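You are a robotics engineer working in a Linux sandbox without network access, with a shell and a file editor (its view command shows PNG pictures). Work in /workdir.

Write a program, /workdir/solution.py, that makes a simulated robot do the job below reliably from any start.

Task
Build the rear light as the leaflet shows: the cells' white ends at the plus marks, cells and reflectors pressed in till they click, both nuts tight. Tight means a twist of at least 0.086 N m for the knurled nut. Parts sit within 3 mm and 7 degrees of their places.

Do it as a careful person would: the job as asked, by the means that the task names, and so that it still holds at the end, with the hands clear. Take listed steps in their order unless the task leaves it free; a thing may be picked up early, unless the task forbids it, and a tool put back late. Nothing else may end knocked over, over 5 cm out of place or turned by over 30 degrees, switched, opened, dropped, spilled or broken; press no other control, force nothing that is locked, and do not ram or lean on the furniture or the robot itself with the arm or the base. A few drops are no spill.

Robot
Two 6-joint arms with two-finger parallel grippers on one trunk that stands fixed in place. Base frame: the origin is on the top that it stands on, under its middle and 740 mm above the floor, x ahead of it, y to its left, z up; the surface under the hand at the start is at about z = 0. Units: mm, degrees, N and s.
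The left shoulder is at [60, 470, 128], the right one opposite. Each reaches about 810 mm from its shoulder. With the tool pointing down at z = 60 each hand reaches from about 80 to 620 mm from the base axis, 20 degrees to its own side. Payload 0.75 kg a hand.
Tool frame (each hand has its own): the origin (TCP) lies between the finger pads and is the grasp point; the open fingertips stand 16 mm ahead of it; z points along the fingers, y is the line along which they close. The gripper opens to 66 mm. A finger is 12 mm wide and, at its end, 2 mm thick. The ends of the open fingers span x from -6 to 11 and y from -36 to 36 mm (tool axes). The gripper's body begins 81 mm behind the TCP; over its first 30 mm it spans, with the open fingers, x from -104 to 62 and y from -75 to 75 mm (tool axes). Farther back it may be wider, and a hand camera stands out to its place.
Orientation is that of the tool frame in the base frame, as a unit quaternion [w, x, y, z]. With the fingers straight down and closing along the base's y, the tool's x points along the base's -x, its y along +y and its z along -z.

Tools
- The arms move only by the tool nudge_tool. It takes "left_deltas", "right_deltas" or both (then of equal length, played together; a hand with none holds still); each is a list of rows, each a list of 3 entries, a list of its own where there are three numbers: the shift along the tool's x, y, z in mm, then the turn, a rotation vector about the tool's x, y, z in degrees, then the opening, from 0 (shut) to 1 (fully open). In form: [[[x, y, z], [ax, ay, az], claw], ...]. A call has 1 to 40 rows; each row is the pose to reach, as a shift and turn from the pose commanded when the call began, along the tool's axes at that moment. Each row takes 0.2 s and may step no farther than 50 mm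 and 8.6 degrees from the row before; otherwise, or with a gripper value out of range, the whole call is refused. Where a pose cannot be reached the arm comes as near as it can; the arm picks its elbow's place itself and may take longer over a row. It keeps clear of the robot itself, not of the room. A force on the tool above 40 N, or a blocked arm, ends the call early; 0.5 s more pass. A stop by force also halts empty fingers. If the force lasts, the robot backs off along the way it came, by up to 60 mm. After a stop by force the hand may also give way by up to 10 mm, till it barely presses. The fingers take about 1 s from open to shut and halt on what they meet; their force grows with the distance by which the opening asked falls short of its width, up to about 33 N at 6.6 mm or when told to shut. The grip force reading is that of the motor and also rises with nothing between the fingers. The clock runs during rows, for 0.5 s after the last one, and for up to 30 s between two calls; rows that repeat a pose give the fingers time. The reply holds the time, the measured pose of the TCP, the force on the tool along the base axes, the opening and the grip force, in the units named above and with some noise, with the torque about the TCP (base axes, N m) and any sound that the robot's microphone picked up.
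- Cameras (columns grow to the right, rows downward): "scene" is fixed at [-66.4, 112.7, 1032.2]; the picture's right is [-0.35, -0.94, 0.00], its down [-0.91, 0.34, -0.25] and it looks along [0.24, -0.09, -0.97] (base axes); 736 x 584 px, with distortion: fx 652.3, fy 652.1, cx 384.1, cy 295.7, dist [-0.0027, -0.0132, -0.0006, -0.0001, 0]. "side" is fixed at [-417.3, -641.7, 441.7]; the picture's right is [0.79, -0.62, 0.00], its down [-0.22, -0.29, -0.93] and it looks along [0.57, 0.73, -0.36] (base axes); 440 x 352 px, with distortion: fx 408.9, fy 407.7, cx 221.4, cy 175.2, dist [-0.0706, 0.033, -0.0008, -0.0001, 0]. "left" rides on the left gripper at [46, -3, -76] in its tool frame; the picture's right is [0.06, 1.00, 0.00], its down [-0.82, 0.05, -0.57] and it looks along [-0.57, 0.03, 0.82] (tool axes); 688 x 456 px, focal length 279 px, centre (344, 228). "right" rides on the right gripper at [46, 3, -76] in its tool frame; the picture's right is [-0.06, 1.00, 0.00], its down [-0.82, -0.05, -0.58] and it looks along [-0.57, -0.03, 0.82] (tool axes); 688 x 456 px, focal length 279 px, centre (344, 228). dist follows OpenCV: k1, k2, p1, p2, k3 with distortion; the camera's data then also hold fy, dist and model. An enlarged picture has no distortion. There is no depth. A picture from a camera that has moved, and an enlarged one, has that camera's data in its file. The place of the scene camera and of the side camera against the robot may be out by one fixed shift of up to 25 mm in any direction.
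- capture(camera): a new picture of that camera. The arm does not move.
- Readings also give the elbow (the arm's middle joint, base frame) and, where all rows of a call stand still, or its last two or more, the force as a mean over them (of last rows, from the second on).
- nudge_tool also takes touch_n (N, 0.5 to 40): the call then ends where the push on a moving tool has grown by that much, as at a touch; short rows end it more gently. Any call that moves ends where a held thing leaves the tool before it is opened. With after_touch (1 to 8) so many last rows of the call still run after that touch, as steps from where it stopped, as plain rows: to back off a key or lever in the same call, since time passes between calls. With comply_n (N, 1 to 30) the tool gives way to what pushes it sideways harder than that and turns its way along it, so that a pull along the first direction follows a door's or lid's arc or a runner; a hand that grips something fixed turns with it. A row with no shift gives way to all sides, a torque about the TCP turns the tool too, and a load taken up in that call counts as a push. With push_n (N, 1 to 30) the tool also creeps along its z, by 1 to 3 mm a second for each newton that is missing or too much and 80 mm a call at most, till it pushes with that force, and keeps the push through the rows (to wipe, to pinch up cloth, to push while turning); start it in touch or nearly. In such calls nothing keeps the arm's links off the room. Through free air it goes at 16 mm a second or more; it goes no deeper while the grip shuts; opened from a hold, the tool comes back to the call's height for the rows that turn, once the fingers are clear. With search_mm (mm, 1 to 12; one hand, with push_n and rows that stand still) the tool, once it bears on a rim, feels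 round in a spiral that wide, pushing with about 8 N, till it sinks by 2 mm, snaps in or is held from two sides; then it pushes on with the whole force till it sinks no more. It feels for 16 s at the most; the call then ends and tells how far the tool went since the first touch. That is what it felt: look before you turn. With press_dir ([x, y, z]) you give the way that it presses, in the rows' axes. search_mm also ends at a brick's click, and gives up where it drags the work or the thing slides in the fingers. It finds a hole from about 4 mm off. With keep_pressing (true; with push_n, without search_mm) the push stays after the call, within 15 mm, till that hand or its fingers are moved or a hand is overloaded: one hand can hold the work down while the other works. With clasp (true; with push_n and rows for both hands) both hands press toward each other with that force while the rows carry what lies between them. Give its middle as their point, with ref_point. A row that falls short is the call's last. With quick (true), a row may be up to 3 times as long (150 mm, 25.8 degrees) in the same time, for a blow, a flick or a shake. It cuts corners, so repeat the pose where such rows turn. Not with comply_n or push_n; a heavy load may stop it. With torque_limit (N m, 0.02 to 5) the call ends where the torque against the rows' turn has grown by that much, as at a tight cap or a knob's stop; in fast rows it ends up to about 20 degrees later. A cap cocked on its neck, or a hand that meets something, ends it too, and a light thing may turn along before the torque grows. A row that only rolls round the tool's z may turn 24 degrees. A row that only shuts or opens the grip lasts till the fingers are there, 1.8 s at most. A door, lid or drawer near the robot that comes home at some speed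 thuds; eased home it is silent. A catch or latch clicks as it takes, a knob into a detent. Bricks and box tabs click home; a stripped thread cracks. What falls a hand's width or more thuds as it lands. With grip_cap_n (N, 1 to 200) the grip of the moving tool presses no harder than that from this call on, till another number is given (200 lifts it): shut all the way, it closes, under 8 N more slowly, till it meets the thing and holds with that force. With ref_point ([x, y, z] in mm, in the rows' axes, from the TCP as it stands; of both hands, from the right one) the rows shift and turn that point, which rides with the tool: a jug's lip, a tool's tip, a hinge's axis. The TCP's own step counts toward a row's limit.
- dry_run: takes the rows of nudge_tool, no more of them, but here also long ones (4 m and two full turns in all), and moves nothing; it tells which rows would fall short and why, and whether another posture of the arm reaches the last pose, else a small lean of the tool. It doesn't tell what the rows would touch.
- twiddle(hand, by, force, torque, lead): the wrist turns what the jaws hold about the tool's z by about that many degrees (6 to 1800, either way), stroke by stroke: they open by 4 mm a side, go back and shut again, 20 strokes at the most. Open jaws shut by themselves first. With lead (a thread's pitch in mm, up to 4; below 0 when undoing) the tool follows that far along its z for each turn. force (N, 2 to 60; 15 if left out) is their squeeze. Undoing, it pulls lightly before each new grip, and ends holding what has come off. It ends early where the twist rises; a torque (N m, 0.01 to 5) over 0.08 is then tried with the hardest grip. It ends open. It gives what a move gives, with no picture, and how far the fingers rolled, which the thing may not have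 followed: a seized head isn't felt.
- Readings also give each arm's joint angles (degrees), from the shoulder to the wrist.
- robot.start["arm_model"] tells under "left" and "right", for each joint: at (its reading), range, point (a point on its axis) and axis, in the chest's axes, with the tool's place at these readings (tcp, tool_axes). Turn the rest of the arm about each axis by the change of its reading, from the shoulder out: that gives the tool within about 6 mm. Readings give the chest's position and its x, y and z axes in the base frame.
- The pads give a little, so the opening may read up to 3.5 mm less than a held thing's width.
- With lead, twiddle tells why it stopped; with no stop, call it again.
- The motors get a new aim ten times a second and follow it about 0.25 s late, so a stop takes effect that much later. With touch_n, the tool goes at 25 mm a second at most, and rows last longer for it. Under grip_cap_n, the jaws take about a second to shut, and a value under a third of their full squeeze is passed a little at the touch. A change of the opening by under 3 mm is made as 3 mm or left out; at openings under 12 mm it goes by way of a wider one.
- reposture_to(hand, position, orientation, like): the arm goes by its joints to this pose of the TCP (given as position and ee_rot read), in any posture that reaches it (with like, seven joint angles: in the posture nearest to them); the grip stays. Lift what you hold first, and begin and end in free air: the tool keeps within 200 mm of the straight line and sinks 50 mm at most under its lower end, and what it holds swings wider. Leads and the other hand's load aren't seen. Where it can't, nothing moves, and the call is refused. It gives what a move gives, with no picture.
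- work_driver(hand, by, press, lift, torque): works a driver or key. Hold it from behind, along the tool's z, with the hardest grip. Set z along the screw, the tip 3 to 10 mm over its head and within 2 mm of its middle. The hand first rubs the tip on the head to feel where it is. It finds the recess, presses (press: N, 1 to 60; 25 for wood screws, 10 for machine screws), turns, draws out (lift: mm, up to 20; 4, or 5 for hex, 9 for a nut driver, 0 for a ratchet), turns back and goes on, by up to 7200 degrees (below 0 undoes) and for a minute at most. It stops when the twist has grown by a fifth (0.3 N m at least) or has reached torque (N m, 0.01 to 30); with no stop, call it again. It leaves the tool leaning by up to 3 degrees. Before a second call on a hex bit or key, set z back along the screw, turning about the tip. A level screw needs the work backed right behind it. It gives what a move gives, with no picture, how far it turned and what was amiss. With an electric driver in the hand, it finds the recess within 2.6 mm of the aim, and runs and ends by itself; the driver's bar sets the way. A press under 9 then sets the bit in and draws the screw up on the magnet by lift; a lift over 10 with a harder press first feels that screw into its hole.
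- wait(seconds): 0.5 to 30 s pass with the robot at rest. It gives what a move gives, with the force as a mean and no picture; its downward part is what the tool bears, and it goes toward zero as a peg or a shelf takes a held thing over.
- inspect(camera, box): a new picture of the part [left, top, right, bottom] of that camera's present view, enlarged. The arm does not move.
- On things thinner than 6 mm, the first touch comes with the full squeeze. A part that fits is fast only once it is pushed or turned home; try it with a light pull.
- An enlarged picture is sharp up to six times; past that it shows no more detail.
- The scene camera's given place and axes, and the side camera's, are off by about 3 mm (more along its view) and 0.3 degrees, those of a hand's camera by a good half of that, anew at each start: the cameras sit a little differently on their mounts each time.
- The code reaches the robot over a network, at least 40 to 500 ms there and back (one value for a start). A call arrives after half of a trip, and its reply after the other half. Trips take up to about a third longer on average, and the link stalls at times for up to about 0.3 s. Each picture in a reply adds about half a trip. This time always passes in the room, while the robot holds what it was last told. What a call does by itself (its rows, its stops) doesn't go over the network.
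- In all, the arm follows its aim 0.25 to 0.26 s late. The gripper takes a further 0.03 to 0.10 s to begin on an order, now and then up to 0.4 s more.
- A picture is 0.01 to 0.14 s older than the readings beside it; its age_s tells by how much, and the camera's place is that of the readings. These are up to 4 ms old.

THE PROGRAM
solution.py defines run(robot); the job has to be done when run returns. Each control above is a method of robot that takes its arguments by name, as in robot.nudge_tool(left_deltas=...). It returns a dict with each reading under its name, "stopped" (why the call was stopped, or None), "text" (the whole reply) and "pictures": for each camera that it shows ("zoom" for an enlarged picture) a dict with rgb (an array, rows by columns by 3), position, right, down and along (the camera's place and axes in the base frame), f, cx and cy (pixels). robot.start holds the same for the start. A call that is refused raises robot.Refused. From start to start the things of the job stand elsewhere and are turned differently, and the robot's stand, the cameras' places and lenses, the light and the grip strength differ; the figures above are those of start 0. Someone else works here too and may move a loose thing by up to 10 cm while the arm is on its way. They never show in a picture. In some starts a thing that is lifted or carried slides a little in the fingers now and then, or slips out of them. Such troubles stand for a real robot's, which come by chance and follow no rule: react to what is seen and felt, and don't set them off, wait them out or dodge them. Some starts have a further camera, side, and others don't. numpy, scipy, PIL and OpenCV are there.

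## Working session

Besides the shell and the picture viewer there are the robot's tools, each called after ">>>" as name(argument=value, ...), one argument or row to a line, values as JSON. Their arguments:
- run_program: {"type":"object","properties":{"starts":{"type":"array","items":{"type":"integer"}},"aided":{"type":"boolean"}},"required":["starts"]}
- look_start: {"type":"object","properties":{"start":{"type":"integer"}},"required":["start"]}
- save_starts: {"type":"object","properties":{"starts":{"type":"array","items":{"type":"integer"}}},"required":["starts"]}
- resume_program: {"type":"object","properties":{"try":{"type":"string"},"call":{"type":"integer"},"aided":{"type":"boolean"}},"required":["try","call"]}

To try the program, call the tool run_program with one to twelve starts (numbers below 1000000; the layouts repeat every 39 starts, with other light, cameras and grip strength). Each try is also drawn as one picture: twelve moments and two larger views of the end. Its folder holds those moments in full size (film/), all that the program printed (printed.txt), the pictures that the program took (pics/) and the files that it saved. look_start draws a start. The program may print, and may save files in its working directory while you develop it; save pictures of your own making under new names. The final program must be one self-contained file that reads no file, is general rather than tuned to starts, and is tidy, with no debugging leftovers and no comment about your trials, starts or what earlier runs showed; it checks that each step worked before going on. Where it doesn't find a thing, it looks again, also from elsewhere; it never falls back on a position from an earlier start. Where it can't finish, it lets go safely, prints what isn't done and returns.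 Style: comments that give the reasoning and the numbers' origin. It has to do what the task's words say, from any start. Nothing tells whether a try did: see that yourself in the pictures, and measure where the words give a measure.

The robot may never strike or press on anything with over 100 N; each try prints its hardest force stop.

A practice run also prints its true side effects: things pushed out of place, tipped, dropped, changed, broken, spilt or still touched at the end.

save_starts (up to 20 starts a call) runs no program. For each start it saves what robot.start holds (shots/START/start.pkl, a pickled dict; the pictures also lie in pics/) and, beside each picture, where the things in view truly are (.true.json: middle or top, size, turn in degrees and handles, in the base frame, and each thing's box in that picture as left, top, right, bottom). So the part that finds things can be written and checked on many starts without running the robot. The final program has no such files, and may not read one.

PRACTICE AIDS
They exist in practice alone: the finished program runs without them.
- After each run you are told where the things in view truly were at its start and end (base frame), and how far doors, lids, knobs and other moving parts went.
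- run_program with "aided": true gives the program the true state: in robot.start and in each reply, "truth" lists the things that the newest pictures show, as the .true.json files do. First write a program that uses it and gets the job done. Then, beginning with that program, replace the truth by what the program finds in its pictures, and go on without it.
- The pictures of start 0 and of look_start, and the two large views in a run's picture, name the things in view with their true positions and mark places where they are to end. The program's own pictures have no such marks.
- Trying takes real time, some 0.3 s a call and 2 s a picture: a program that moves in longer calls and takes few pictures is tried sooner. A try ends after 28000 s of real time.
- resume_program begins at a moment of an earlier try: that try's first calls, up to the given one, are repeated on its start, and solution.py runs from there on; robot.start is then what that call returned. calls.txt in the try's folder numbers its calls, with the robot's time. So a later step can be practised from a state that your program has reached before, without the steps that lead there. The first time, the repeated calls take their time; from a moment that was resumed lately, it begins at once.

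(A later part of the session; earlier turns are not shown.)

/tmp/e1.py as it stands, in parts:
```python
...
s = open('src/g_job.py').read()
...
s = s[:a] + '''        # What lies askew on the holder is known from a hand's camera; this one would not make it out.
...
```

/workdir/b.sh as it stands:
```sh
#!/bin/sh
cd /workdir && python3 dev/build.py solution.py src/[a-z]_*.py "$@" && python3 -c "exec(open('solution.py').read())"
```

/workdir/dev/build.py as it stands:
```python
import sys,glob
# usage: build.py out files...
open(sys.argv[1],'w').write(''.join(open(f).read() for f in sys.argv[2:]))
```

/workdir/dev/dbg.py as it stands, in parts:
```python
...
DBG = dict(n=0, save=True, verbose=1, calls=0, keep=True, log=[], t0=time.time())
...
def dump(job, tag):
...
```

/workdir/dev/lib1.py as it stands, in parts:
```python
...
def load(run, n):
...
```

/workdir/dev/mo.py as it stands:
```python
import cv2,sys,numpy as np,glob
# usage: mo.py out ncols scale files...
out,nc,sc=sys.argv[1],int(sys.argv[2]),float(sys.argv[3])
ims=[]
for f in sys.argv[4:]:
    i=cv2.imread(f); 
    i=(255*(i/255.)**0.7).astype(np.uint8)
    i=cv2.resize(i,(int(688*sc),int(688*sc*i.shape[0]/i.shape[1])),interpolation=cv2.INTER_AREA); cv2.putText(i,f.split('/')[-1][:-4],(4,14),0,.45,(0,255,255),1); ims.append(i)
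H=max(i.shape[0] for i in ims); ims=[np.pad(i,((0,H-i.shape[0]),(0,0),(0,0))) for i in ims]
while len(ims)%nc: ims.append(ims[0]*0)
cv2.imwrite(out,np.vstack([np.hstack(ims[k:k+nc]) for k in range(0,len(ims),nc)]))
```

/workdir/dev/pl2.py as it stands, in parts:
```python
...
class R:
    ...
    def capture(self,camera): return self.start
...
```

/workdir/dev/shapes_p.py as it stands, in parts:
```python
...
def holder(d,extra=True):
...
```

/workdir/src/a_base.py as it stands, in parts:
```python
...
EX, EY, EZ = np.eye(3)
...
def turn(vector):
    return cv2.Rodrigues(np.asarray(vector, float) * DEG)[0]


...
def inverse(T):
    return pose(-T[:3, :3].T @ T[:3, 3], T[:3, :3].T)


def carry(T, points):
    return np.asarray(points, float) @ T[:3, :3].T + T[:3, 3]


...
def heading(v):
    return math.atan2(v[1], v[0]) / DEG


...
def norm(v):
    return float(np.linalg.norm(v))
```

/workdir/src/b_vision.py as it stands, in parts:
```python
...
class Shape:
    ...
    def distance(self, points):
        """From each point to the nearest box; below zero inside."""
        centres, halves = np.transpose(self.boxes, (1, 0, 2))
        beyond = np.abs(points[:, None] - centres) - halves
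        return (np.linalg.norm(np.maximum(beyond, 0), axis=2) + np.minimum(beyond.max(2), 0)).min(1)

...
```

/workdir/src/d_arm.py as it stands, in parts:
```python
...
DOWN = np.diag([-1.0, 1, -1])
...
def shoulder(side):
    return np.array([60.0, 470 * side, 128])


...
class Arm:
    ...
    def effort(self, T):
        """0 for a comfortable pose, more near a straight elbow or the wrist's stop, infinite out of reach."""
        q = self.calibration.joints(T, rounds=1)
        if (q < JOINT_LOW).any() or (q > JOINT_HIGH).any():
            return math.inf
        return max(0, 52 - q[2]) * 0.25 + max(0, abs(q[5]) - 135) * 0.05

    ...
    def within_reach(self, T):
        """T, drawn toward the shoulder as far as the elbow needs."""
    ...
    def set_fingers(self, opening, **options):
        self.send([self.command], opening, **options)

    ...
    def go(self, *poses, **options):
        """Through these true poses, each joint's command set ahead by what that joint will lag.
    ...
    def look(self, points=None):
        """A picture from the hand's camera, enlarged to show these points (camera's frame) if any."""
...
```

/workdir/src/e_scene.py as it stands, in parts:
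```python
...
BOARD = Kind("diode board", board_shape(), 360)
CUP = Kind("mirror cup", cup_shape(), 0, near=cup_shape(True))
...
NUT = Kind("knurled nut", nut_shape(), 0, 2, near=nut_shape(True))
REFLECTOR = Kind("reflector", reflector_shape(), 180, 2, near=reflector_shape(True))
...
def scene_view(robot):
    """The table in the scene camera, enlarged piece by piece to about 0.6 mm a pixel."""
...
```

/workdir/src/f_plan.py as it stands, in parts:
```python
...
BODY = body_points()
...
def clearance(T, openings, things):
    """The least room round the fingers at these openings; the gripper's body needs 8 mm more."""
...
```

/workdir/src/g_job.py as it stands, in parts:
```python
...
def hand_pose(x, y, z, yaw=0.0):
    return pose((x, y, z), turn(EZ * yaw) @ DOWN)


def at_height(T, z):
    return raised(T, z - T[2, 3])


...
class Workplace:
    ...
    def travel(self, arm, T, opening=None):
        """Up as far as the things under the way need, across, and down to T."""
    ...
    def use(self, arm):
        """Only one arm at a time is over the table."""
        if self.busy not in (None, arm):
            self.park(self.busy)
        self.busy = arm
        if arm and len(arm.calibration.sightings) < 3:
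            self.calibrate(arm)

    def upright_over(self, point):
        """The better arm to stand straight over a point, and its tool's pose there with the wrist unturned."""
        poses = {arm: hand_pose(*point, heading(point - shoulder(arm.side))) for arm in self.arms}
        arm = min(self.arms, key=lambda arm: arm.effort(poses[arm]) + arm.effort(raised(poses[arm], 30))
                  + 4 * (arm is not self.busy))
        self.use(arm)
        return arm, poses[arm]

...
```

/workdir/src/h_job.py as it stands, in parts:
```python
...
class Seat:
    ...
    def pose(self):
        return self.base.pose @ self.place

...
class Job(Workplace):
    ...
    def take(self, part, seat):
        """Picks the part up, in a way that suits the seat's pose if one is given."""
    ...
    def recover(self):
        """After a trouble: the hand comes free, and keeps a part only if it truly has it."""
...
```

View /workdir/dev/a.png

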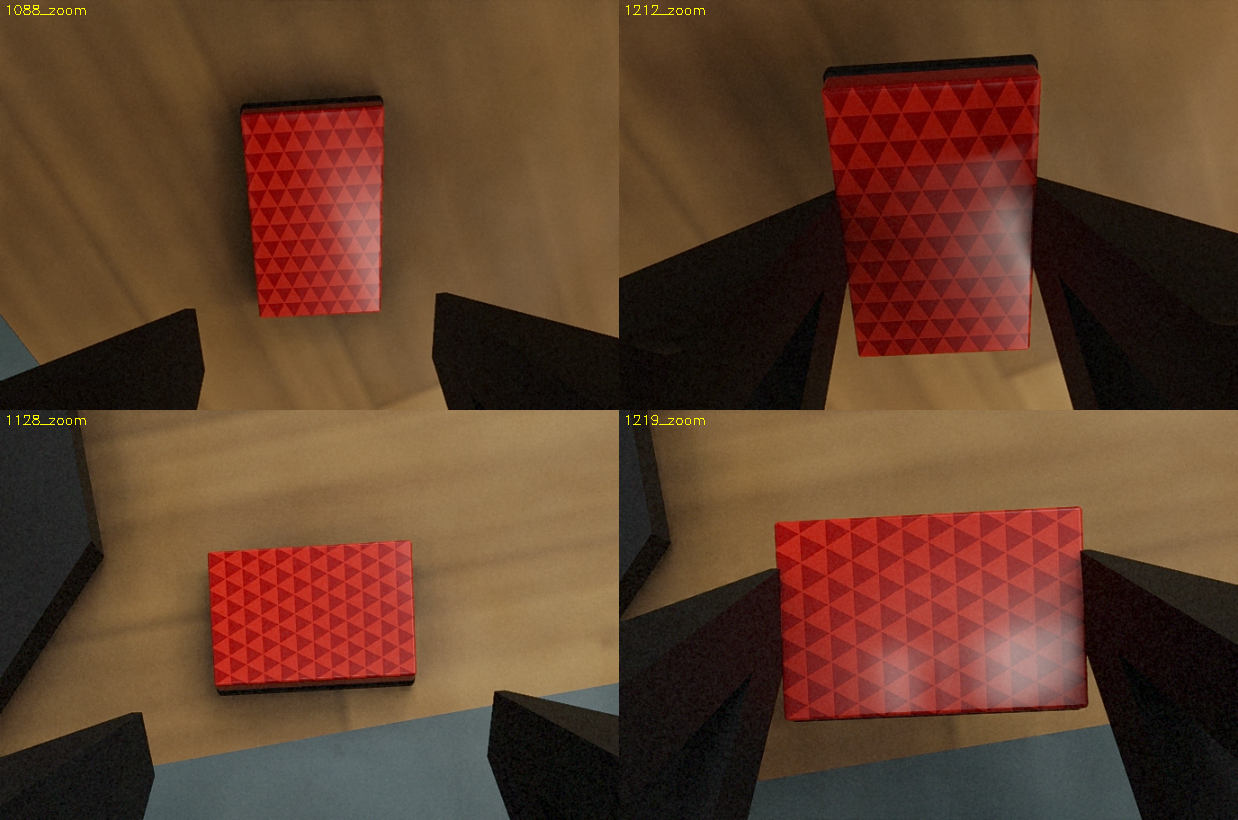

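```bash
cd /workdir && cat > dev/x_drop.py <<'EOF'
DBG["verbose"] = 0; DBG["save"] = False
def build(self):
    rng = np.random.default_rng(int(self.holder.pose[0, 3] * 10))
    for kind in (BOARD, CUP, REFLECTOR, REFLECTOR, NUT, NUT):
        try:
            parts = [p for p in self.loose if p.kind is kind and not getattr(p, "used", False)]
            if not parts: continue
            part = parts[0]; part.used = True
            arm = self.take(part, None)
            spots = [np.array([x, y, 0.]) for x in range(170, 400, 30) for y in range(-270, 271, 30) if y * arm.side > -60]
            spot = max(spots, key=lambda s: min(75, min(t.distance(s[None])[0] for t in self.things)) - 0.01 * abs(norm(s - shoulder(arm.side)) - 400))
            h = heading(spot - shoulder(arm.side))
            T = pose(spot + 95 * EZ, turn(EZ * h) @ DOWN @ turn(EY * 0))
            opts = [pose(spot + 110 * EZ, turn(EZ * (h + y)) @ DOWN @ turn(EY * l)) for y in (0, 180, 90, -90) for l in (-75, 75)]
            opts = [P for P in opts if arm.effort(P) < math.inf and carry(P, BODY)[:, 2].min() > 25 and clearance(P, [66], self.things) > 8]
            P = min(opts, key=arm.effort)
            self.travel(arm, at_height(T, 160))
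            arm.go(at_height(P, 160)); arm.go(P)
            arm.load = None
            arm.set_fingers(66, hold=5)
            arm.go(at_height(P, 170)); arm.go(at_height(T, 150))
            r = self.robot.capture(camera=arm.name)
            t = min((t for t in r["truth"] if kind.name in t["name"]), key=lambda t: norm(np.array(t["centre"][:2]) - spot[:2]), default=None)
            print("DROP", kind.name, spot, t)
            if t:
                c = np.array(t["centre"], float); part.pose = pose((*c[:2], 0)); self.loose.append(part)
                for yaw in (0, 100):
                    self.travel(arm, arm.within_reach(hand_pose(c[0], c[1], 75, h + yaw)), 66)
                    v = arm.look(carry(inverse(arm.camera), c + 28 * np.array([[1,1,0],[1,-1,0],[-1,1,0],[-1,-1,0]])))
                    n = DBG["n"] = DBG["n"] + 1
                    cv2.imwrite(f"drop{n:03d}.png", v.rgb[:, :, ::-1])
                    pickle.dump(dict(kind=kind.name, view=v.__dict__, camera=arm.camera, truth=t), open(f"drop{n:03d}.pkl", "wb"))
        except Exception as e:
            traceback.print_exc(); print("FAIL", e)
            try: self.recover()
            except Exception: pass
    self.use(None)
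    v = scene_view(self.robot); r = self.robot.capture(camera="scene")
    cv2.imwrite("dropscene.png", v.rgb[:, :, ::-1])
    pickle.dump(dict(view={k: x for k, x in v.__dict__.items() if k != "smooth"}, camera=self.scene_camera, truth=r["truth"], fixed=[(t.kind.name, t.pose) for t in self.fixed]), open("dropscene.pkl", "wb"))
Job.build = build
EOF
./b.sh dev/dbg.py dev/x_drop.py
```

```text
(no output)
```

>>> run_program(
  starts=[100,101,102,103],
  aided=true,
)

```text
start 100: the program ran to its end; ended at 413 s after 207 calls; force stops 0; side effects: none; picture: runs/051_start100/film.png
truly, at the start (base frame, mm): diode board middle [332.0, -15.0, 7.0], turned 46.0 degrees; mirror cup middle [50.0, 131.0, 5.0], turned 1.0 degrees; light cover middle [315.0, -219.0, 11.0], turned -94.0 degrees; battery cell middle [306.0, 114.0, 7.0], turned -152.0 degrees; prism reflector middle [25.0, -241.0, 5.0], turned -10.0 degrees; knurled nut middle [144.0, -93.0, 6.0], turned -124.0 degrees; battery cell middle [345.0, 182.0, 7.0], turned 146.0 degrees; prism reflector middle [160.0, -343.0, 5.0], turned -173.0 degrees; knurled nut middle [94.0, -177.0, 6.0], turned 166.0 degrees; rear light leaflet middle [537.0, -20.0, 133.0], turned -86.0 degrees
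truly, at the end (base frame, mm): diode board middle [237.0, -200.0, 7.0], turned 73.0 degrees; mirror cup middle [371.0, 20.0, 5.0], turned 44.0 degrees; light cover middle [315.0, -219.0, 11.0], turned -94.0 degrees; battery cell middle [306.0, 114.0, 7.0], turned -152.0 degrees; prism reflector middle [59.0, -148.0, 5.0], turned 102.0 degrees; knurled nut middle [146.0, -91.0, 6.0], turned -123.0 degrees; battery cell middle [345.0, 182.0, 7.0], turned 146.0 degrees; prism reflector middle [164.0, -330.0, 5.0], turned -135.0 degrees; knurled nut middle [94.0, -177.0, 6.0], turned 166.0 degrees; rear light leaflet middle [537.0, -20.0, 133.0], turned -86.0 degrees
ss [ 0.48 -0.11  0.23]
   held right [ 4.89  0.1  19.75] lean 7 open 42.8
Traceback (most recent call last):
  File "solution.py", line 2024, in build
    P = min(opts, key=arm.effort)
ValueError: min() iterable argument is empty
FAIL min() iterable argument is empty
== recover  | call 141 t 304.4 real 201
== take reflector[  29. -243.] | call 144 t 310.4 real 205
   t 313.5 call 146 REPLY heard: thud
   come_down True calls 4 miss [ 0.89 -0.1   0.48]
   held right [ 3.31  0.09 18.68] lean 1 open 42.8
Traceback (most recent call last):
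  File "solution.py", line 2024, in build
    P = min(opts, key=arm.effort)
ValueError: min() iterable argument is empty
FAIL min() iterable argument is empty
== recover  | call 162 t 338.2 real 225
== take knurled nut[  97. -179.] | call 165 t 344.4 real 230
   come_down True calls 2 miss [ 0.46 -0.1   0.46]
Traceback (most recent call last):
  File "solution.py", line 2017, in build
    arm = self.take(part, None)
  File "solution.py", line 1984, in g
    r = f(self, *a, **kw)
  File "solution.py", line 1584, in take
    raise Trouble(f"the fingers met something beside the {part.kind.name}")
<run_path>.Trouble: the fingers met something beside the knurled nut
FAIL the fingers met something beside the knurled nut
== recover  | call 176 t 363.1 real 249
== take knurled nut[147. -95.] | call 179 t 368.9 real 255
   t 372.0 call 181 REPLY left hand out of reach, approached as far as the arm can: row 2 (row 2: joint 3 at its end (1 is at the shoulder); short by 4.0 mm and 0.0 degrees)
Traceback (most recent call last):
  File "solution.py", line 2017, in build
    arm = self.take(part, None)
  File "solution.py", line 1984, in g
    r = f(self, *a, **kw)
  File "solution.py", line 1577, in take
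    grip, plan = GRIPS[part.kind], self.size_up(part, seat)
                                   ~~~~~~~~~~~~^^^^^^^^^^^^
  File "solution.py", line 1569, in size_up
    self.measure(arm, part)
    ~~~~~~~~~~~~^^^^^^^^^^^
  File "solution.py", line 1481, in measure
    raise Trouble(f"the {kind.name} is not where it was seen")
<run_path>.Trouble: the knurled nut is not where it was seen
FAIL the knurled nut is not where it was seen
== recover  | call 191 t 386.5 real 271
   t 404.3 call 196 REPLY heard: thud
not done: diode board (0 of 1 fitted)
not done: mirror cup (0 of 1 fitted)
not done: cell (0 of 2 fitted)
not done: cover (0 of 1 fitted)
not done: knurled nut (0 of 2 fitted)
not done: reflector (0 of 2 fitted)
END calls 207 real 288

start 101: the program ran to its end; ended at 311 s after 180 calls; force stops 0; side effects: none; picture: runs/051_start101/film.png
truly, at the start (base frame, mm): diode board middle [413.0, 96.0, 7.0], turned 40.0 degrees; mirror cup middle [345.0, 168.0, 5.0], turned -170.0 degrees; light cover middle [353.0, -218.0, 11.0], turned 45.0 degrees; battery cell middle [571.0, 191.0, 7.0], turned -89.0 degrees; prism reflector middle [51.0, -224.0, 5.0], turned 43.0 degrees; knurled nut middle [268.0, -114.0, 6.0], turned 104.0 degrees; battery cell middle [466.0, 193.0, 7.0], turned 83.0 degrees; prism reflector middle [156.0, -321.0, 5.0], turned -65.0 degrees; knurled nut middle [183.0, -135.0, 6.0], turned 6.0 degrees; rear light leaflet middle [632.0, -78.0, 133.0], turned -95.0 degrees
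truly, at the end (base frame, mm): diode board middle [446.0, 27.0, 7.0], turned 42.0 degrees; mirror cup middle [148.0, 106.0, 5.0], turned -46.0 degrees; light cover middle [353.0, -218.0, 11.0], turned 45.0 degrees; battery cell middle [571.0, 191.0, 7.0], turned -89.0 degrees; prism reflector middle [186.0, -113.0, 12.0], turned -3.0 degrees; knurled nut middle [268.0, -114.0, 6.0], turned 104.0 degrees; battery cell middle [466.0, 193.0, 7.0], turned 83.0 degrees; prism reflector middle [155.0, -324.0, 5.0], turned -72.0 degrees; knurled nut middle [183.0, -135.0, 6.0], turned 6.0 degrees; scrap tray middle [265.0, 900.0, 15.0], turned -90.0 degrees; rusty sprocket middle [400.0, 920.0, 6.0], turned -80.0 degrees
l 71
   come_down True calls 5 miss [0.17 0.61 0.48]
   held left [ 0.77  0.1  17.69] lean 0 open 23.0
DROP mirror cup [170. 120.   0.] {'name': 'mirror cup', 'centre': [148.0, 106.0, 5.0], 'size': [24.0, 24.0, 10.0], 'yaw': -46.0, 'tilt': 0, 'foot_top_z': [0.0, 11.0]}
== take reflector[ 150. -315.] | call 65 t 136.8 real 113
== calibrate right | call 70 t 148.5 real 118
   come_down True calls 2 miss [ 0.48 -0.32  0.5 ]
   held right [ 1.85 -0.04 18.61] lean 0 open 42.9
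Traceback (most recent call last):
  File "solution.py", line 2024, in build
    P = min(opts, key=arm.effort)
ValueError: min() iterable argument is empty
FAIL min() iterable argument is empty
== recover  | call 97 t 200.6 real 147
== take reflector[  45. -217.] | call 100 t 204.9 real 149
   come_down True calls 7 miss [0.77 1.01 0.27]
   held right [ 2.36  0.06 19.83] lean 0 open 42.1
Traceback (most recent call last):
  File "solution.py", line 2024, in build
    P = min(opts, key=arm.effort)
ValueError: min() iterable argument is empty
FAIL min() iterable argument is empty
== recover  | call 118 t 227.7 real 162
== take knurled nut[ 263. -108.] | call 121 t 231.9 real 165
   come_down False calls 13 miss [2.59 3.09 0.39]
Traceback (most recent call last):
  File "solution.py", line 2017, in build
    arm = self.take(part, None)
  File "solution.py", line 1984, in g
    r = f(self, *a, **kw)
  File "solution.py", line 1584, in take
    raise Trouble(f"the fingers met something beside the {part.kind.name}")
<run_path>.Trouble: the fingers met something beside the knurled nut
FAIL the fingers met something beside the knurled nut
== recover  | call 145 t 268.3 real 201
== take knurled nut[ 178. -129.] | call 148 t 273.1 real 205
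   come_down True calls 6 miss [0.89 0.7  0.12]
Traceback (most recent call last):
  File "solution.py", line 2017, in build
    arm = self.take(part, None)
  File "solution.py", line 1984, in g
    r = f(self, *a, **kw)
  File "solution.py", line 1584, in take
    raise Trouble(f"the fingers met something beside the {part.kind.name}")
<run_path>.Trouble: the fingers met something beside the knurled nut
FAIL the fingers met something beside the knurled nut
== recover  | call 164 t 295.1 real 228
   t 308.4 call 169 REPLY heard: thud
not done: diode board (0 of 1 fitted)
not done: mirror cup (0 of 1 fitted)
not done: cell (0 of 2 fitted)
not done: cover (0 of 1 fitted)
not done: knurled nut (0 of 2 fitted)
not done: reflector (0 of 2 fitted)
END calls 180 real 246

start 102: the program ran to its end; ended at 484 s after 235 calls; force stops 0; side effects: none; picture: runs/051_start102/film.png
truly, at the start (base frame, mm): diode board middle [247.0, -88.0, 7.0], turned 165.0 degrees; mirror cup middle [266.0, 411.0, 5.0], turned 145.0 degrees; light cover middle [393.0, -203.0, 11.0], turned 69.0 degrees; battery cell middle [134.0, 213.0, 7.0], turned -101.0 degrees; prism reflector middle [216.0, -171.0, 5.0], turned 176.0 degrees; knurled nut middle [128.0, -68.0, 6.0], turned -72.0 degrees; battery cell middle [176.0, 143.0, 7.0], turned -100.0 degrees; prism reflector middle [195.0, -263.0, 5.0], turned 3.0 degrees; knurled nut middle [128.0, -145.0, 6.0], turned -35.0 degrees; rear light leaflet middle [527.0, 139.0, 133.0], turned -85.0 degrees
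truly, at the end (base frame, mm): 
== survey  | call 6 t 17.4 real 9
    [('holder', [256.0, 63.0, 0.0], 1.0), ('leaflet', [428.0, 134.0, 0.0], 0.81), ('tray', [316.0, 283.0, 0.0], 0.86), ('cover', [389.0, -200.0, 0.0], 0.78), ('diode bo', [244.0, -85.0, 0.0], 0.81), ('reflecto', [191.0, -259.0, 0.0], 0.84), ('reflecto', [213.0, -168.0, 0.0], 0.78), ('cell', [130.0, 216.0, 7.0], 0.92), ('cell', [172.0, 145.0, 7.0], 0.9), ('knurled ', [124.0, -142.0, 0.0], 0.85), ('knurled ', [124.0, -65.0, 0.0], 0.85), ('mirror c', [263.0, 414.0, 0.0], 0.9)]
== take diode board[244. -85.] | call 16 t 17.4 real 36
== calibrate right | call 16 t 17.4 real 36
   come_down True calls 7 miss [0.98 0.22 0.15]
   held right [ 0.36  0.04 15.41] lean 0 open 33.5
DROP diode board [ 290. -120.    0.] {'name': 'diode board', 'centre': [253.0, -98.0, 7.0], 'size': [34.0, 46.0, 14.0], 'yaw': -123.0, 'tilt': 0, 'foot_top_z': [0.0, 14.0]}
== take mirror cup[263. 414.] | call 66 t 137.7 real 107
== calibrate left | call 73 t 153.8 real 115
   come_down True calls 2 miss [ 0.65 -0.21  0.41]
   held left [ 1.77  0.11 17.32] lean 0 open 22.9
   t 229.0 call 106 REPLY heard: thud
DROP mirror cup [200. 270.   0.] None
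== take reflector[ 191. -259.] | call 109 t 237.5 real 160
   come_down True calls 5 miss [0.47 0.2  0.34]
   held right [ 2.93  0.07 20.19] lean 0 open 41.9
   t 285.7 call 132 REPLY heard: thud
DROP reflector [ 260. -270.    0.] None
== take reflector[ 213. -168.] | call 135 t 294.1 real 197
   come_down True calls 2 miss [0.49 0.51 0.25]
   held right [ 2.72  0.13 18.93] lean 1 open 42.8
DROP reflector [ 260. -210.    0.] None
== take knurled nut[ 124. -142.] | call 156 t 338.9 real 231
   come_down True calls 3 miss [0.31 0.16 0.13]
   held right [ 2.6   0.07 16.98] lean 0 open 16.4
   t 387.4 call 184 REPLY heard: thud
DROP knurled nut [ 260. -210.    0.] None
== take knurled nut[124. -65.] | call 187 t 395.9 real 272
   come_down True calls 7 miss [0.47 0.66 0.28]
   held left [ 2.42  0.04 18.43] lean 1 open 16.4
   t 462.8 call 219 REPLY heard: thud
DROP knurled nut [200. 270.   0.] None
not done: diode board (0 of 1 fitted)
not done: mirror cup (0 of 1 fitted)
not done: cell (0 of 2 fitted)
not done: cover (0 of 1 fitted)
not done: knurled nut (0 of 2 fitted)
not done: reflector (0 of 2 fitted)
END calls 235 real 319

start 103: the program ran to its end; ended at 445 s after 522 calls; force stops 0; side effects: none; picture: runs/051_start103/film.png
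truly, at the start (base frame, mm): diode board middle [327.0, 299.0, 7.0], turned 78.0 degrees; mirror cup middle [96.0, 195.0, 5.0], turned 136.0 degrees; light cover middle [351.0, -148.0, 11.0], turned 53.0 degrees; battery cell middle [432.0, 236.0, 7.0], turned -174.0 degrees; prism reflector middle [115.0, -223.0, 5.0], turned -119.0 degrees; knurled nut middle [170.0, -67.0, 6.0], turned -75.0 degrees; battery cell middle [244.0, 162.0, 7.0], turned -53.0 degrees; prism reflector middle [158.0, -342.0, 5.0], turned -19.0 degrees; knurled nut middle [275.0, -309.0, 6.0], turned 8.0 degrees; rear light leaflet middle [572.0, -95.0, 133.0], turned -80.0 degrees; lens wipe box middle [660.0, 325.0, 38.0], turned -94.0 degrees
truly, at the end (base frame, mm): diode board middle [153.0, 205.0, 7.0], turned 132.0 degrees; mirror cup middle [281.0, 305.0, 5.0], turned 171.0 degrees; light cover middle [351.0, -148.0, 11.0], turned 53.0 degrees; battery cell middle [432.0, 236.0, 7.0], turned -174.0 degrees; prism reflector middle [147.0, -171.0, 5.0], turned -41.0 degrees; knurled nut middle [170.0, -66.0, 6.0], turned -83.0 degrees; battery cell middle [244.0, 162.0, 7.0], turned -53.0 degrees; prism reflector middle [253.0, -305.0, 11.0], turned 21.0 degrees; knurled nut middle [277.0, -310.0, 6.0], turned 7.0 degrees; scrap tray middle [215.0, 850.0, 15.0], turned -90.0 degrees; rusty sprocket middle [350.0, 870.0, 6.0], turned -80.0 degrees; carrier clip box middle [660.0, 450.0, 55.0], turned -88.0 degrees
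': 0, 'foot_top_z': [0.0, 14.0]}
== take mirror cup[ 95. 196.] | call 57 t 116.0 real 102
   come_down True calls 2 miss [0.55 0.11 0.41]
   held left [ 2.74  0.16 16.79] lean 0 open 23.1
   t 149.6 call 76 REPLY heard: thud
DROP mirror cup [230. 270.   0.] {'name': 'mirror cup', 'centre': [281.0, 305.0, 5.0], 'size': [24.0, 24.0, 10.0], 'yaw': 171.0, 'tilt': 0, 'foot_top_z': [0.0, 11.0]}
== take reflector[ 114. -222.] | call 83 t 165.2 real 132
== calibrate right | call 85 t 172.3 real 135
   come_down True calls 2 miss [ 0.26 -0.29  0.58]
   held right [ 2.69  0.04 19.15] lean 0 open 42.8
   t 236.5 call 116 REPLY heard: thud
DROP reflector [ 200. -240.    0.] {'name': 'prism reflector', 'centre': [147.0, -171.0, 5.0], 'size': [29.0, 44.0, 10.0], 'yaw': -41.0, 'tilt': 0, 'foot_top_z': [0.0, 10.0]}
== take reflector[ 157. -341.] | call 126 t 256.2 real 187
   come_down True calls 8 miss [0.49 0.66 0.3 ]
   held right [ 0.53 -0.07 21.23] lean 32 open 42.8
   t 336.2 call 455 REPLY heard: thud
DROP reflector [ 200. -270.    0.] {'name': 'prism reflector', 'centre': [253.0, -305.0, 11.0], 'size': [29.0, 44.0, 10.0], 'yaw': 21.0, 'tilt': 154, 'foot_top_z': [0.0, 22.0]}
== take knurled nut[169. -66.] | call 462 t 352.2 real 278
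   come_down True calls 9 miss [0.55 1.37 0.11]
   held left [ 2.42  0.13 18.39] lean 0 open 16.7
Traceback (most recent call last):
  File "solution.py", line 2024, in build
    P = min(opts, key=arm.effort)
ValueError: min() iterable argument is empty
FAIL min() iterable argument is empty
== recover  | call 490 t 401.0 real 300
== take knurled nut[ 274. -308.] | call 493 t 406.1 real 303
   t 417.8 call 495 REPLY heard: thud
Traceback (most recent call last):
  File "solution.py", line 2017, in build
    arm = self.take(part, None)
  File "solution.py", line 1984, in g
    r = f(self, *a, **kw)
  File "solution.py", line 1577, in take
    grip, plan = GRIPS[part.kind], self.size_up(part, seat)
                                   ~~~~~~~~~~~~^^^^^^^^^^^^
  File "solution.py", line 1573, in size_up
    raise Trouble(f"there is no way to take the {part.kind.name}")
<run_path>.Trouble: there is no way to take the knurled nut
FAIL there is no way to take the knurled nut
== recover  | call 504 t 430.4 real 324
not done: diode board (0 of 1 fitted)
not done: mirror cup (0 of 1 fitted)
not done: cell (0 of 2 fitted)
not done: cover (0 of 1 fitted)
not done: knurled nut (0 of 2 fitted)
not done: reflector (0 of 2 fitted)
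END calls 522 real 336
```

```bash
cd /workdir && grep -h DROP runs/051_*/printed.txt | cut -c1-210; ls runs/051_*/drop*.png; python3 dev/mo.py dev/a.png 2 1.2 runs/051_start10{0,1,2,3}/dropscene.png
```

```text
DROP diode board [ 200. -180.    0.] {'name': 'diode board', 'centre': [237.0, -200.0, 7.0], 'size': [34.0, 46.0, 14.0], 'yaw': 73.0, 'tilt': 0, 'foot_top_z': [0.0, 14.0]}
DROP mirror cup [350.   0.   0.] {'name': 'mirror cup', 'centre': [371.0, 20.0, 5.0], 'size': [24.0, 24.0, 10.0], 'yaw': 44.0, 'tilt': 0, 'foot_top_z': [0.0, 11.0]}
DROP mirror cup [170. 120.   0.] {'name': 'mirror cup', 'centre': [148.0, 106.0, 5.0], 'size': [24.0, 24.0, 10.0], 'yaw': -46.0, 'tilt': 0, 'foot_top_z': [0.0, 11.0]}
DROP diode board [ 290. -120.    0.] {'name': 'diode board', 'centre': [253.0, -98.0, 7.0], 'size': [34.0, 46.0, 14.0], 'yaw': -123.0, 'tilt': 0, 'foot_top_z': [0.0, 14.0]}
DROP mirror cup [200. 270.   0.] None
DROP reflector [ 260. -270.    0.] None
DROP reflector [ 260. -210.    0.] None
DROP knurled nut [ 260. -210.    0.] None
DROP knurled nut [200. 270.   0.] None
DROP diode board [200. 240.   0.] {'name': 'diode board', 'centre': [153.0, 205.0, 7.0], 'size': [34.0, 46.0, 14.0], 'yaw': 132.0, 'tilt': 0, 'foot_top_z': [0.0, 14.0]}
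DROP mirror cup [230. 270.   0.] {'name': 'mirror cup', 'centre': [281.0, 305.0, 5.0], 'size': [24.0, 24.0, 10.0], 'yaw': 171.0, 'tilt': 0, 'foot_top_z': [0.0, 11.0]}
DROP reflector [ 200. -240.    0.] {'name': 'prism reflector', 'centre': [147.0, -171.0, 5.0], 'size': [29.0, 44.0, 10.0], 'yaw': -41.0, 'tilt': 0, 'foot_top_z': [0.0, 10.0]}
DROP reflector [ 200. -270.    0.] {'name': 'prism reflector', 'centre': [253.0, -305.0, 11.0], 'size': [29.0, 44.0, 10.0], 'yaw': 21.0, 'tilt': 154, 'foot_top_z': [0.0, 22.0]}
runs/051_start100/drop010.png
runs/051_start100/drop011.png
runs/051_start100/drop021.png
runs/051_start100/drop022.png
runs/051_start100/dropscene.png
runs/051_start101/drop012.png
runs/051_start101/drop013.png
runs/051_start101/dropscene.png
runs/051_start102/drop010.png
runs/051_start102/drop011.png
runs/051_start102/dropscene.png
runs/051_start103/drop010.png
runs/051_start103/drop011.png
runs/051_start103/drop015.png
runs/051_start103/drop016.png
runs/051_start103/drop026.png
runs/051_start103/drop027.png
runs/051_start103/drop033.png
runs/051_start103/drop034.png
runs/051_start103/dropscene.png
```

View /workdir/dev/a.png

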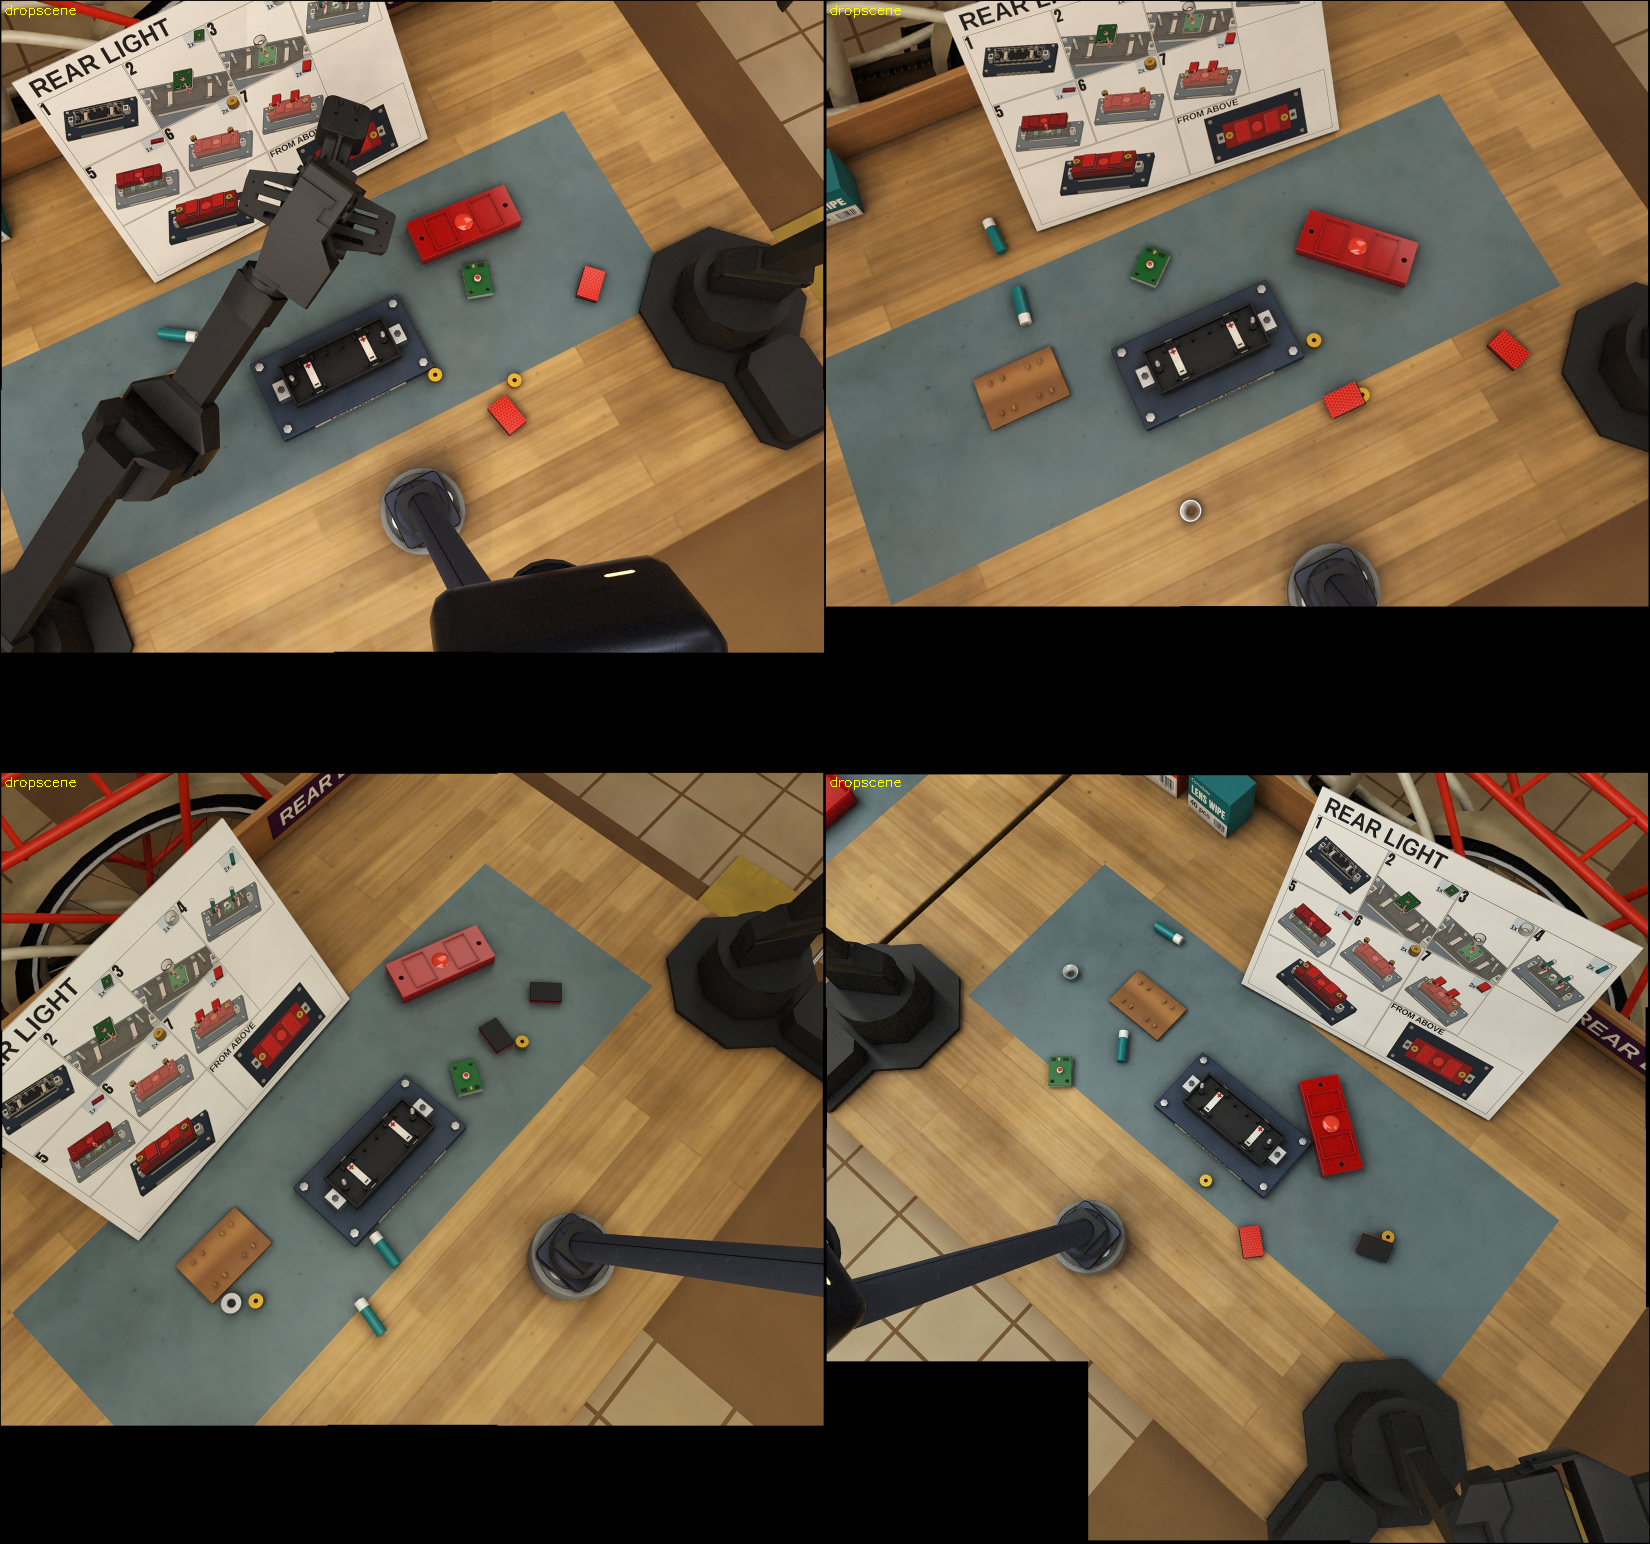

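```bash
cd /workdir && tail -22 runs/051_start100/calls.txt | tr '\n' ';'; echo; grep -v "^  File\|^    \|Traceback" runs/051_start100/printed.txt | cut -c1-220 | head -40; python3 - <<'EOF'
import pickle, numpy as np
np.set_printoptions(linewidth=200, suppress=True, precision=1)
for r in pickle.load(open('runs/051_start100/log.pkl','rb'))[-12:]: print(r[0], r[1], r[2], r[3], r[4], r[5], r[7])
EOF
```

```text
186 379.8 s nudge_tool;187 380.3 s dry_run;188 384.9 s nudge_tool;189 386.5 s nudge_tool;190 387.0 s capture;191 388.0 s inspect;192 389.9 s nudge_tool;193 391.7 s nudge_tool;194 394.4 s nudge_tool;195 395.6 s nudge_tool;196 404.3 s nudge_tool;197 404.9 s capture;198 405.6 s inspect;199 406.4 s inspect;200 407.2 s inspect;201 407.9 s inspect;202 408.7 s inspect;203 409.4 s inspect;204 410.2 s inspect;205 410.9 s inspect;206 411.7 s inspect;207 412.9 s capture;
== survey  | call 6 t 18.2 real 9
== take diode board[335. -16.] | call 16 t 18.2 real 40
== calibrate right | call 16 t 18.2 real 40
   come_down True calls 8 miss [0.98 1.34 0.27]
   held right [ 3.    0.09 15.12] lean 0 open 33.5
   t 133.6 call 54 REPLY heard: thud
DROP diode board [ 200. -180.    0.] {'name': 'diode board', 'centre': [237.0, -200.0, 7.0], 'size': [34.0, 46.0, 14.0], 'yaw': 73.0, 'tilt': 0, 'foot_top_z': [0.0, 14.0]}
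== take mirror cup[ 52. 129.] | call 61 t 152.2 real 114
== calibrate left | call 67 t 169.9 real 122
   come_down True calls 2 miss [ 0.49 -0.34  0.38]
   held left [ 2.13  0.09 18.13] lean 0 open 22.9
   t 245.9 call 97 REPLY left hand out of reach, approached as far as the arm can: row 24 (row 24: joint 2, 3 at its end (1 is at the shoulder); short by 0.0 mm and 1.0 degrees)
   t 247.4 call 98 REPLY left hand out of reach, approached as far as the arm can: row 2 (row 2: joint 2, 3 at its end (1 is at the shoulder); short by 0.0 mm and 0.0 degrees)
   t 250.2 call 99 REPLY heard: thud
   t 251.8 call 100 REPLY left hand out of reach, approached as far as the arm can: row 3 (row 3: joint 2, 3 at its end (1 is at the shoulder); short by 0.0 mm and 1.0 degrees)
   t 256.5 call 101 REPLY left hand out of reach, approached as far as the arm can: row 18 (row 18: joint 3 at its end (1 is at the shoulder); short by 0.0 mm and 1.0 degrees)
DROP mirror cup [350.   0.   0.] {'name': 'mirror cup', 'centre': [371.0, 20.0, 5.0], 'size': [24.0, 24.0, 10.0], 'yaw': 44.0, 'tilt': 0, 'foot_top_z': [0.0, 11.0]}
   t 260.2 call 104 REPLY left hand out of reach, approached as far as the arm can: row 2 (row 2: joint 3 at its end (1 is at the shoulder); short by 15.0 mm and 0.0 degrees)
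   t 264.1 call 107 REPLY left hand out of reach, approached as far as the arm can: row 2 (row 2: joint 3 at its end (1 is at the shoulder); short by 15.0 mm and 0.0 degrees)
== take reflector[ 164. -344.] | call 108 t 264.1 real 176
   t 277.0 call 123 REPLY left hand out of reach, approached as far as the arm can: row 2 (row 2: joint 3 at its end (1 is at the shoulder); short by 4.0 mm and 0.0 degrees)
   t 278.5 call 124 REPLY left hand out of reach, approached as far as the arm can: row 2 (row 2: joint 3 at its end (1 is at the shoulder); short by 5.0 mm and 0.0 degrees)
   come_down True calls 2 miss [ 0.48 -0.11  0.23]
   held right [ 4.89  0.1  19.75] lean 7 open 42.8
ValueError: min() iterable argument is empty
FAIL min() iterable argument is empty
== recover  | call 141 t 304.4 real 201
== take reflector[  29. -243.] | call 144 t 310.4 real 205
   t 313.5 call 146 REPLY heard: thud
   come_down True calls 4 miss [ 0.89 -0.1   0.48]
   held right [ 3.31  0.09 18.68] lean 1 open 42.8
ValueError: min() iterable argument is empty
FAIL min() iterable argument is empty
== recover  | call 162 t 338.2 real 225
== take knurled nut[  97. -179.] | call 165 t 344.4 real 230
   come_down True calls 2 miss [ 0.46 -0.1   0.46]
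<run_path>.Trouble: the fingers met something beside the knurled nut
FAIL the fingers met something beside the knurled nut
== recover  | call 176 t 363.1 real 249
== take knurled nut[147. -95.] | call 179 t 368.9 real 255
181 left True [ 68.7  44.3  29.2 -18.  105.5  27.6] [ 68.6  59.6   3.  -20.  118.3  22.5] [  6.8 -19.6   6. ] 66.1
182 left False [ 68.6  58.4   2.5 -20.  118.3  22.5] [ 68.6  59.4   3.2 -19.7 118.2  22.4] [ 2.9 -7.7 -0.2] 23.0
184 right False [ 84.9  -3.1 126.6  -2.6  53.   86. ] [ 84.9  -2.  127.   -2.6  53.1  85.8] [ 0.1  0.9 -4.9] 42.8
185 right True [ 85.1  -9.6 118.7  -2.6  67.1  85.7] [ 85.1  -8.3 119.4  -2.6  66.9  85.7] [ 0.7  1.8 -7.2] 42.1
186 right True [ 85.1  -9.6 118.7  -2.6  67.1  85.7] [ 85.1  -8.3 119.2  -2.6  67.1  85.6] [ 0.8  1.6 -7.2] 41.9
188 right True [ 78.8   8.  102.5  -2.3  66.3  79.8] [ 77.9   9.9 102.5  -2.1  66.9  81.3] [ 3.5  9.6 -2.8] 41.9
189 right True [ 79.3  11.5 104.8  -2.6  61.6  79.3] [ 79.2  11.6 104.9  -2.5  61.8  79.6] [0.8 2.6 4.8] 41.9
192 right True [ 79.2  10.8 104.4  -2.6  61.6  79.6] [ 79.2  11.7 105.   -2.4  61.9  79.5] [ 0.6 -2.3 -1.4] 41.9
193 right True [ 79.2  10.8 104.4  -2.6  61.6  79.6] [ 79.2  11.7 104.9  -2.4  61.8  79.5] [-0.2 -1.1 -1.5] 41.9
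194 right True [ 79.2   7.5 101.1  -2.6  67.4  79.6] [ 79.3   9.5 102.4  -2.4  67.1  79.2] [  0.7   0.5 -14. ] 41.9
195 right True [79.2  6.  98.3 -2.6 71.8 79.6] [ 79.3   9.3 100.   -2.   71.6  79. ] [  1.    5.3 -22.5] 41.9
196 right True [-35.  -13.5  99.2  -2.   90.8 -34.7] [-35.1 -13.5 100.2  -2.   90.6 -34.9] [-6.1  4.1 -6.3] 66.1
```

View /workdir/runs/051_start100/film.png

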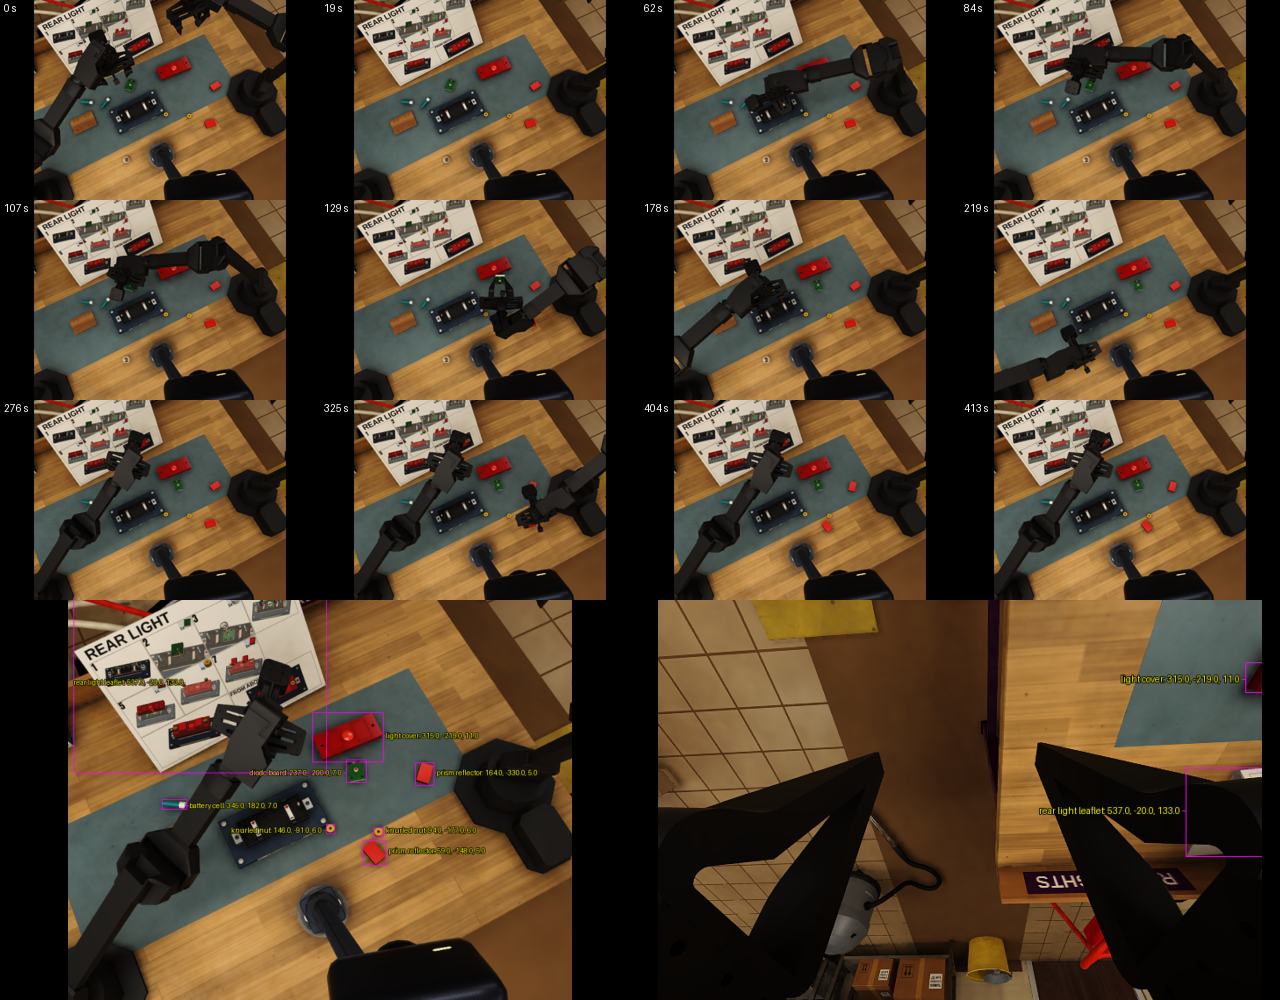

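```bash
cd /workdir && cat > dev/x_look.py <<'EOF'
DBG["verbose"] = 0; DBG["save"] = False
def build(self):
    r = self.robot.capture(camera="scene")
    for t in r["truth"]: print(t)
    for t in r["truth"]:
        if t.get("tilt", 0) > 30 and "leaflet" not in t["name"]:
            c = np.array(t["centre"], float)
            arm, T = self.upright_over(np.r_[c[:2], 70])
            for yaw, lean in ((0, 0), (90, 0), (-90, 30)):
                P = T @ pose(70 * EZ) @ pose(yaw=yaw) @ pose(R=turn(EY * lean)) @ pose(-70 * EZ)
                if arm.effort(P) == math.inf: continue
                self.travel(arm, P, 66)
                v = arm.look(carry(inverse(arm.camera), c + 20 * np.array([[1,1,0],[1,-1,0],[-1,1,0],[-1,-1,0]])))
                n = DBG["n"] = DBG["n"] + 1
                cv2.imwrite(f"drop{n:03d}.png", v.rgb[:, :, ::-1])
                pickle.dump(dict(kind=t["name"], view=v.__dict__, camera=arm.camera, truth=t), open(f"drop{n:03d}.pkl", "wb"))
Job.build = build
Job.report = lambda self: None
EOF
./b.sh dev/dbg.py dev/x_look.py; wc -l runs/051_start102/calls.txt
```

```text
235 runs/051_start102/calls.txt
```

>>> resume_program(
  try="051_start102",
  call=235,
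  aided=true,
)

```text
start 102: the program ran to its end; ended at 516 s after 17 calls; force stops 0; side effects: none; picture: runs/052_start102/film.png
truly, at the start (base frame, mm): diode board middle [247.0, -88.0, 7.0], turned 165.0 degrees; mirror cup middle [266.0, 411.0, 5.0], turned 145.0 degrees; light cover middle [393.0, -203.0, 11.0], turned 69.0 degrees; battery cell middle [134.0, 213.0, 7.0], turned -101.0 degrees; prism reflector middle [216.0, -171.0, 5.0], turned 176.0 degrees; knurled nut middle [128.0, -68.0, 6.0], turned -72.0 degrees; battery cell middle [176.0, 143.0, 7.0], turned -100.0 degrees; prism reflector middle [195.0, -263.0, 5.0], turned 3.0 degrees; knurled nut middle [128.0, -145.0, 6.0], turned -35.0 degrees; rear light leaflet middle [527.0, 139.0, 133.0], turned -85.0 degrees
truly, at the end (base frame, mm): 
== survey  | call 6 t 500.5 real 251
    [('holder', [256.0, 63.0, 0.0], 1.0), ('leaflet', [428.0, 134.0, 0.0], 0.81), ('tray', [316.0, 283.0, 0.0], 0.84), ('cover', [389.0, -200.0, 0.0], 0.77), ('diode bo', [249.0, -95.0, 0.0], 0.8), ('cell', [130.0, 216.0, 7.0], 0.92), ('cell', [172.0, 145.0, 7.0], 0.9), ('knurled ', [245.0, 295.0, 0.0], 0.9), ('knurled ', [226.0, -184.0, 0.0], 0.87), ('mirror c', [265.0, 317.0, 0.0], 0.91)]
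END calls 17 real 276
```

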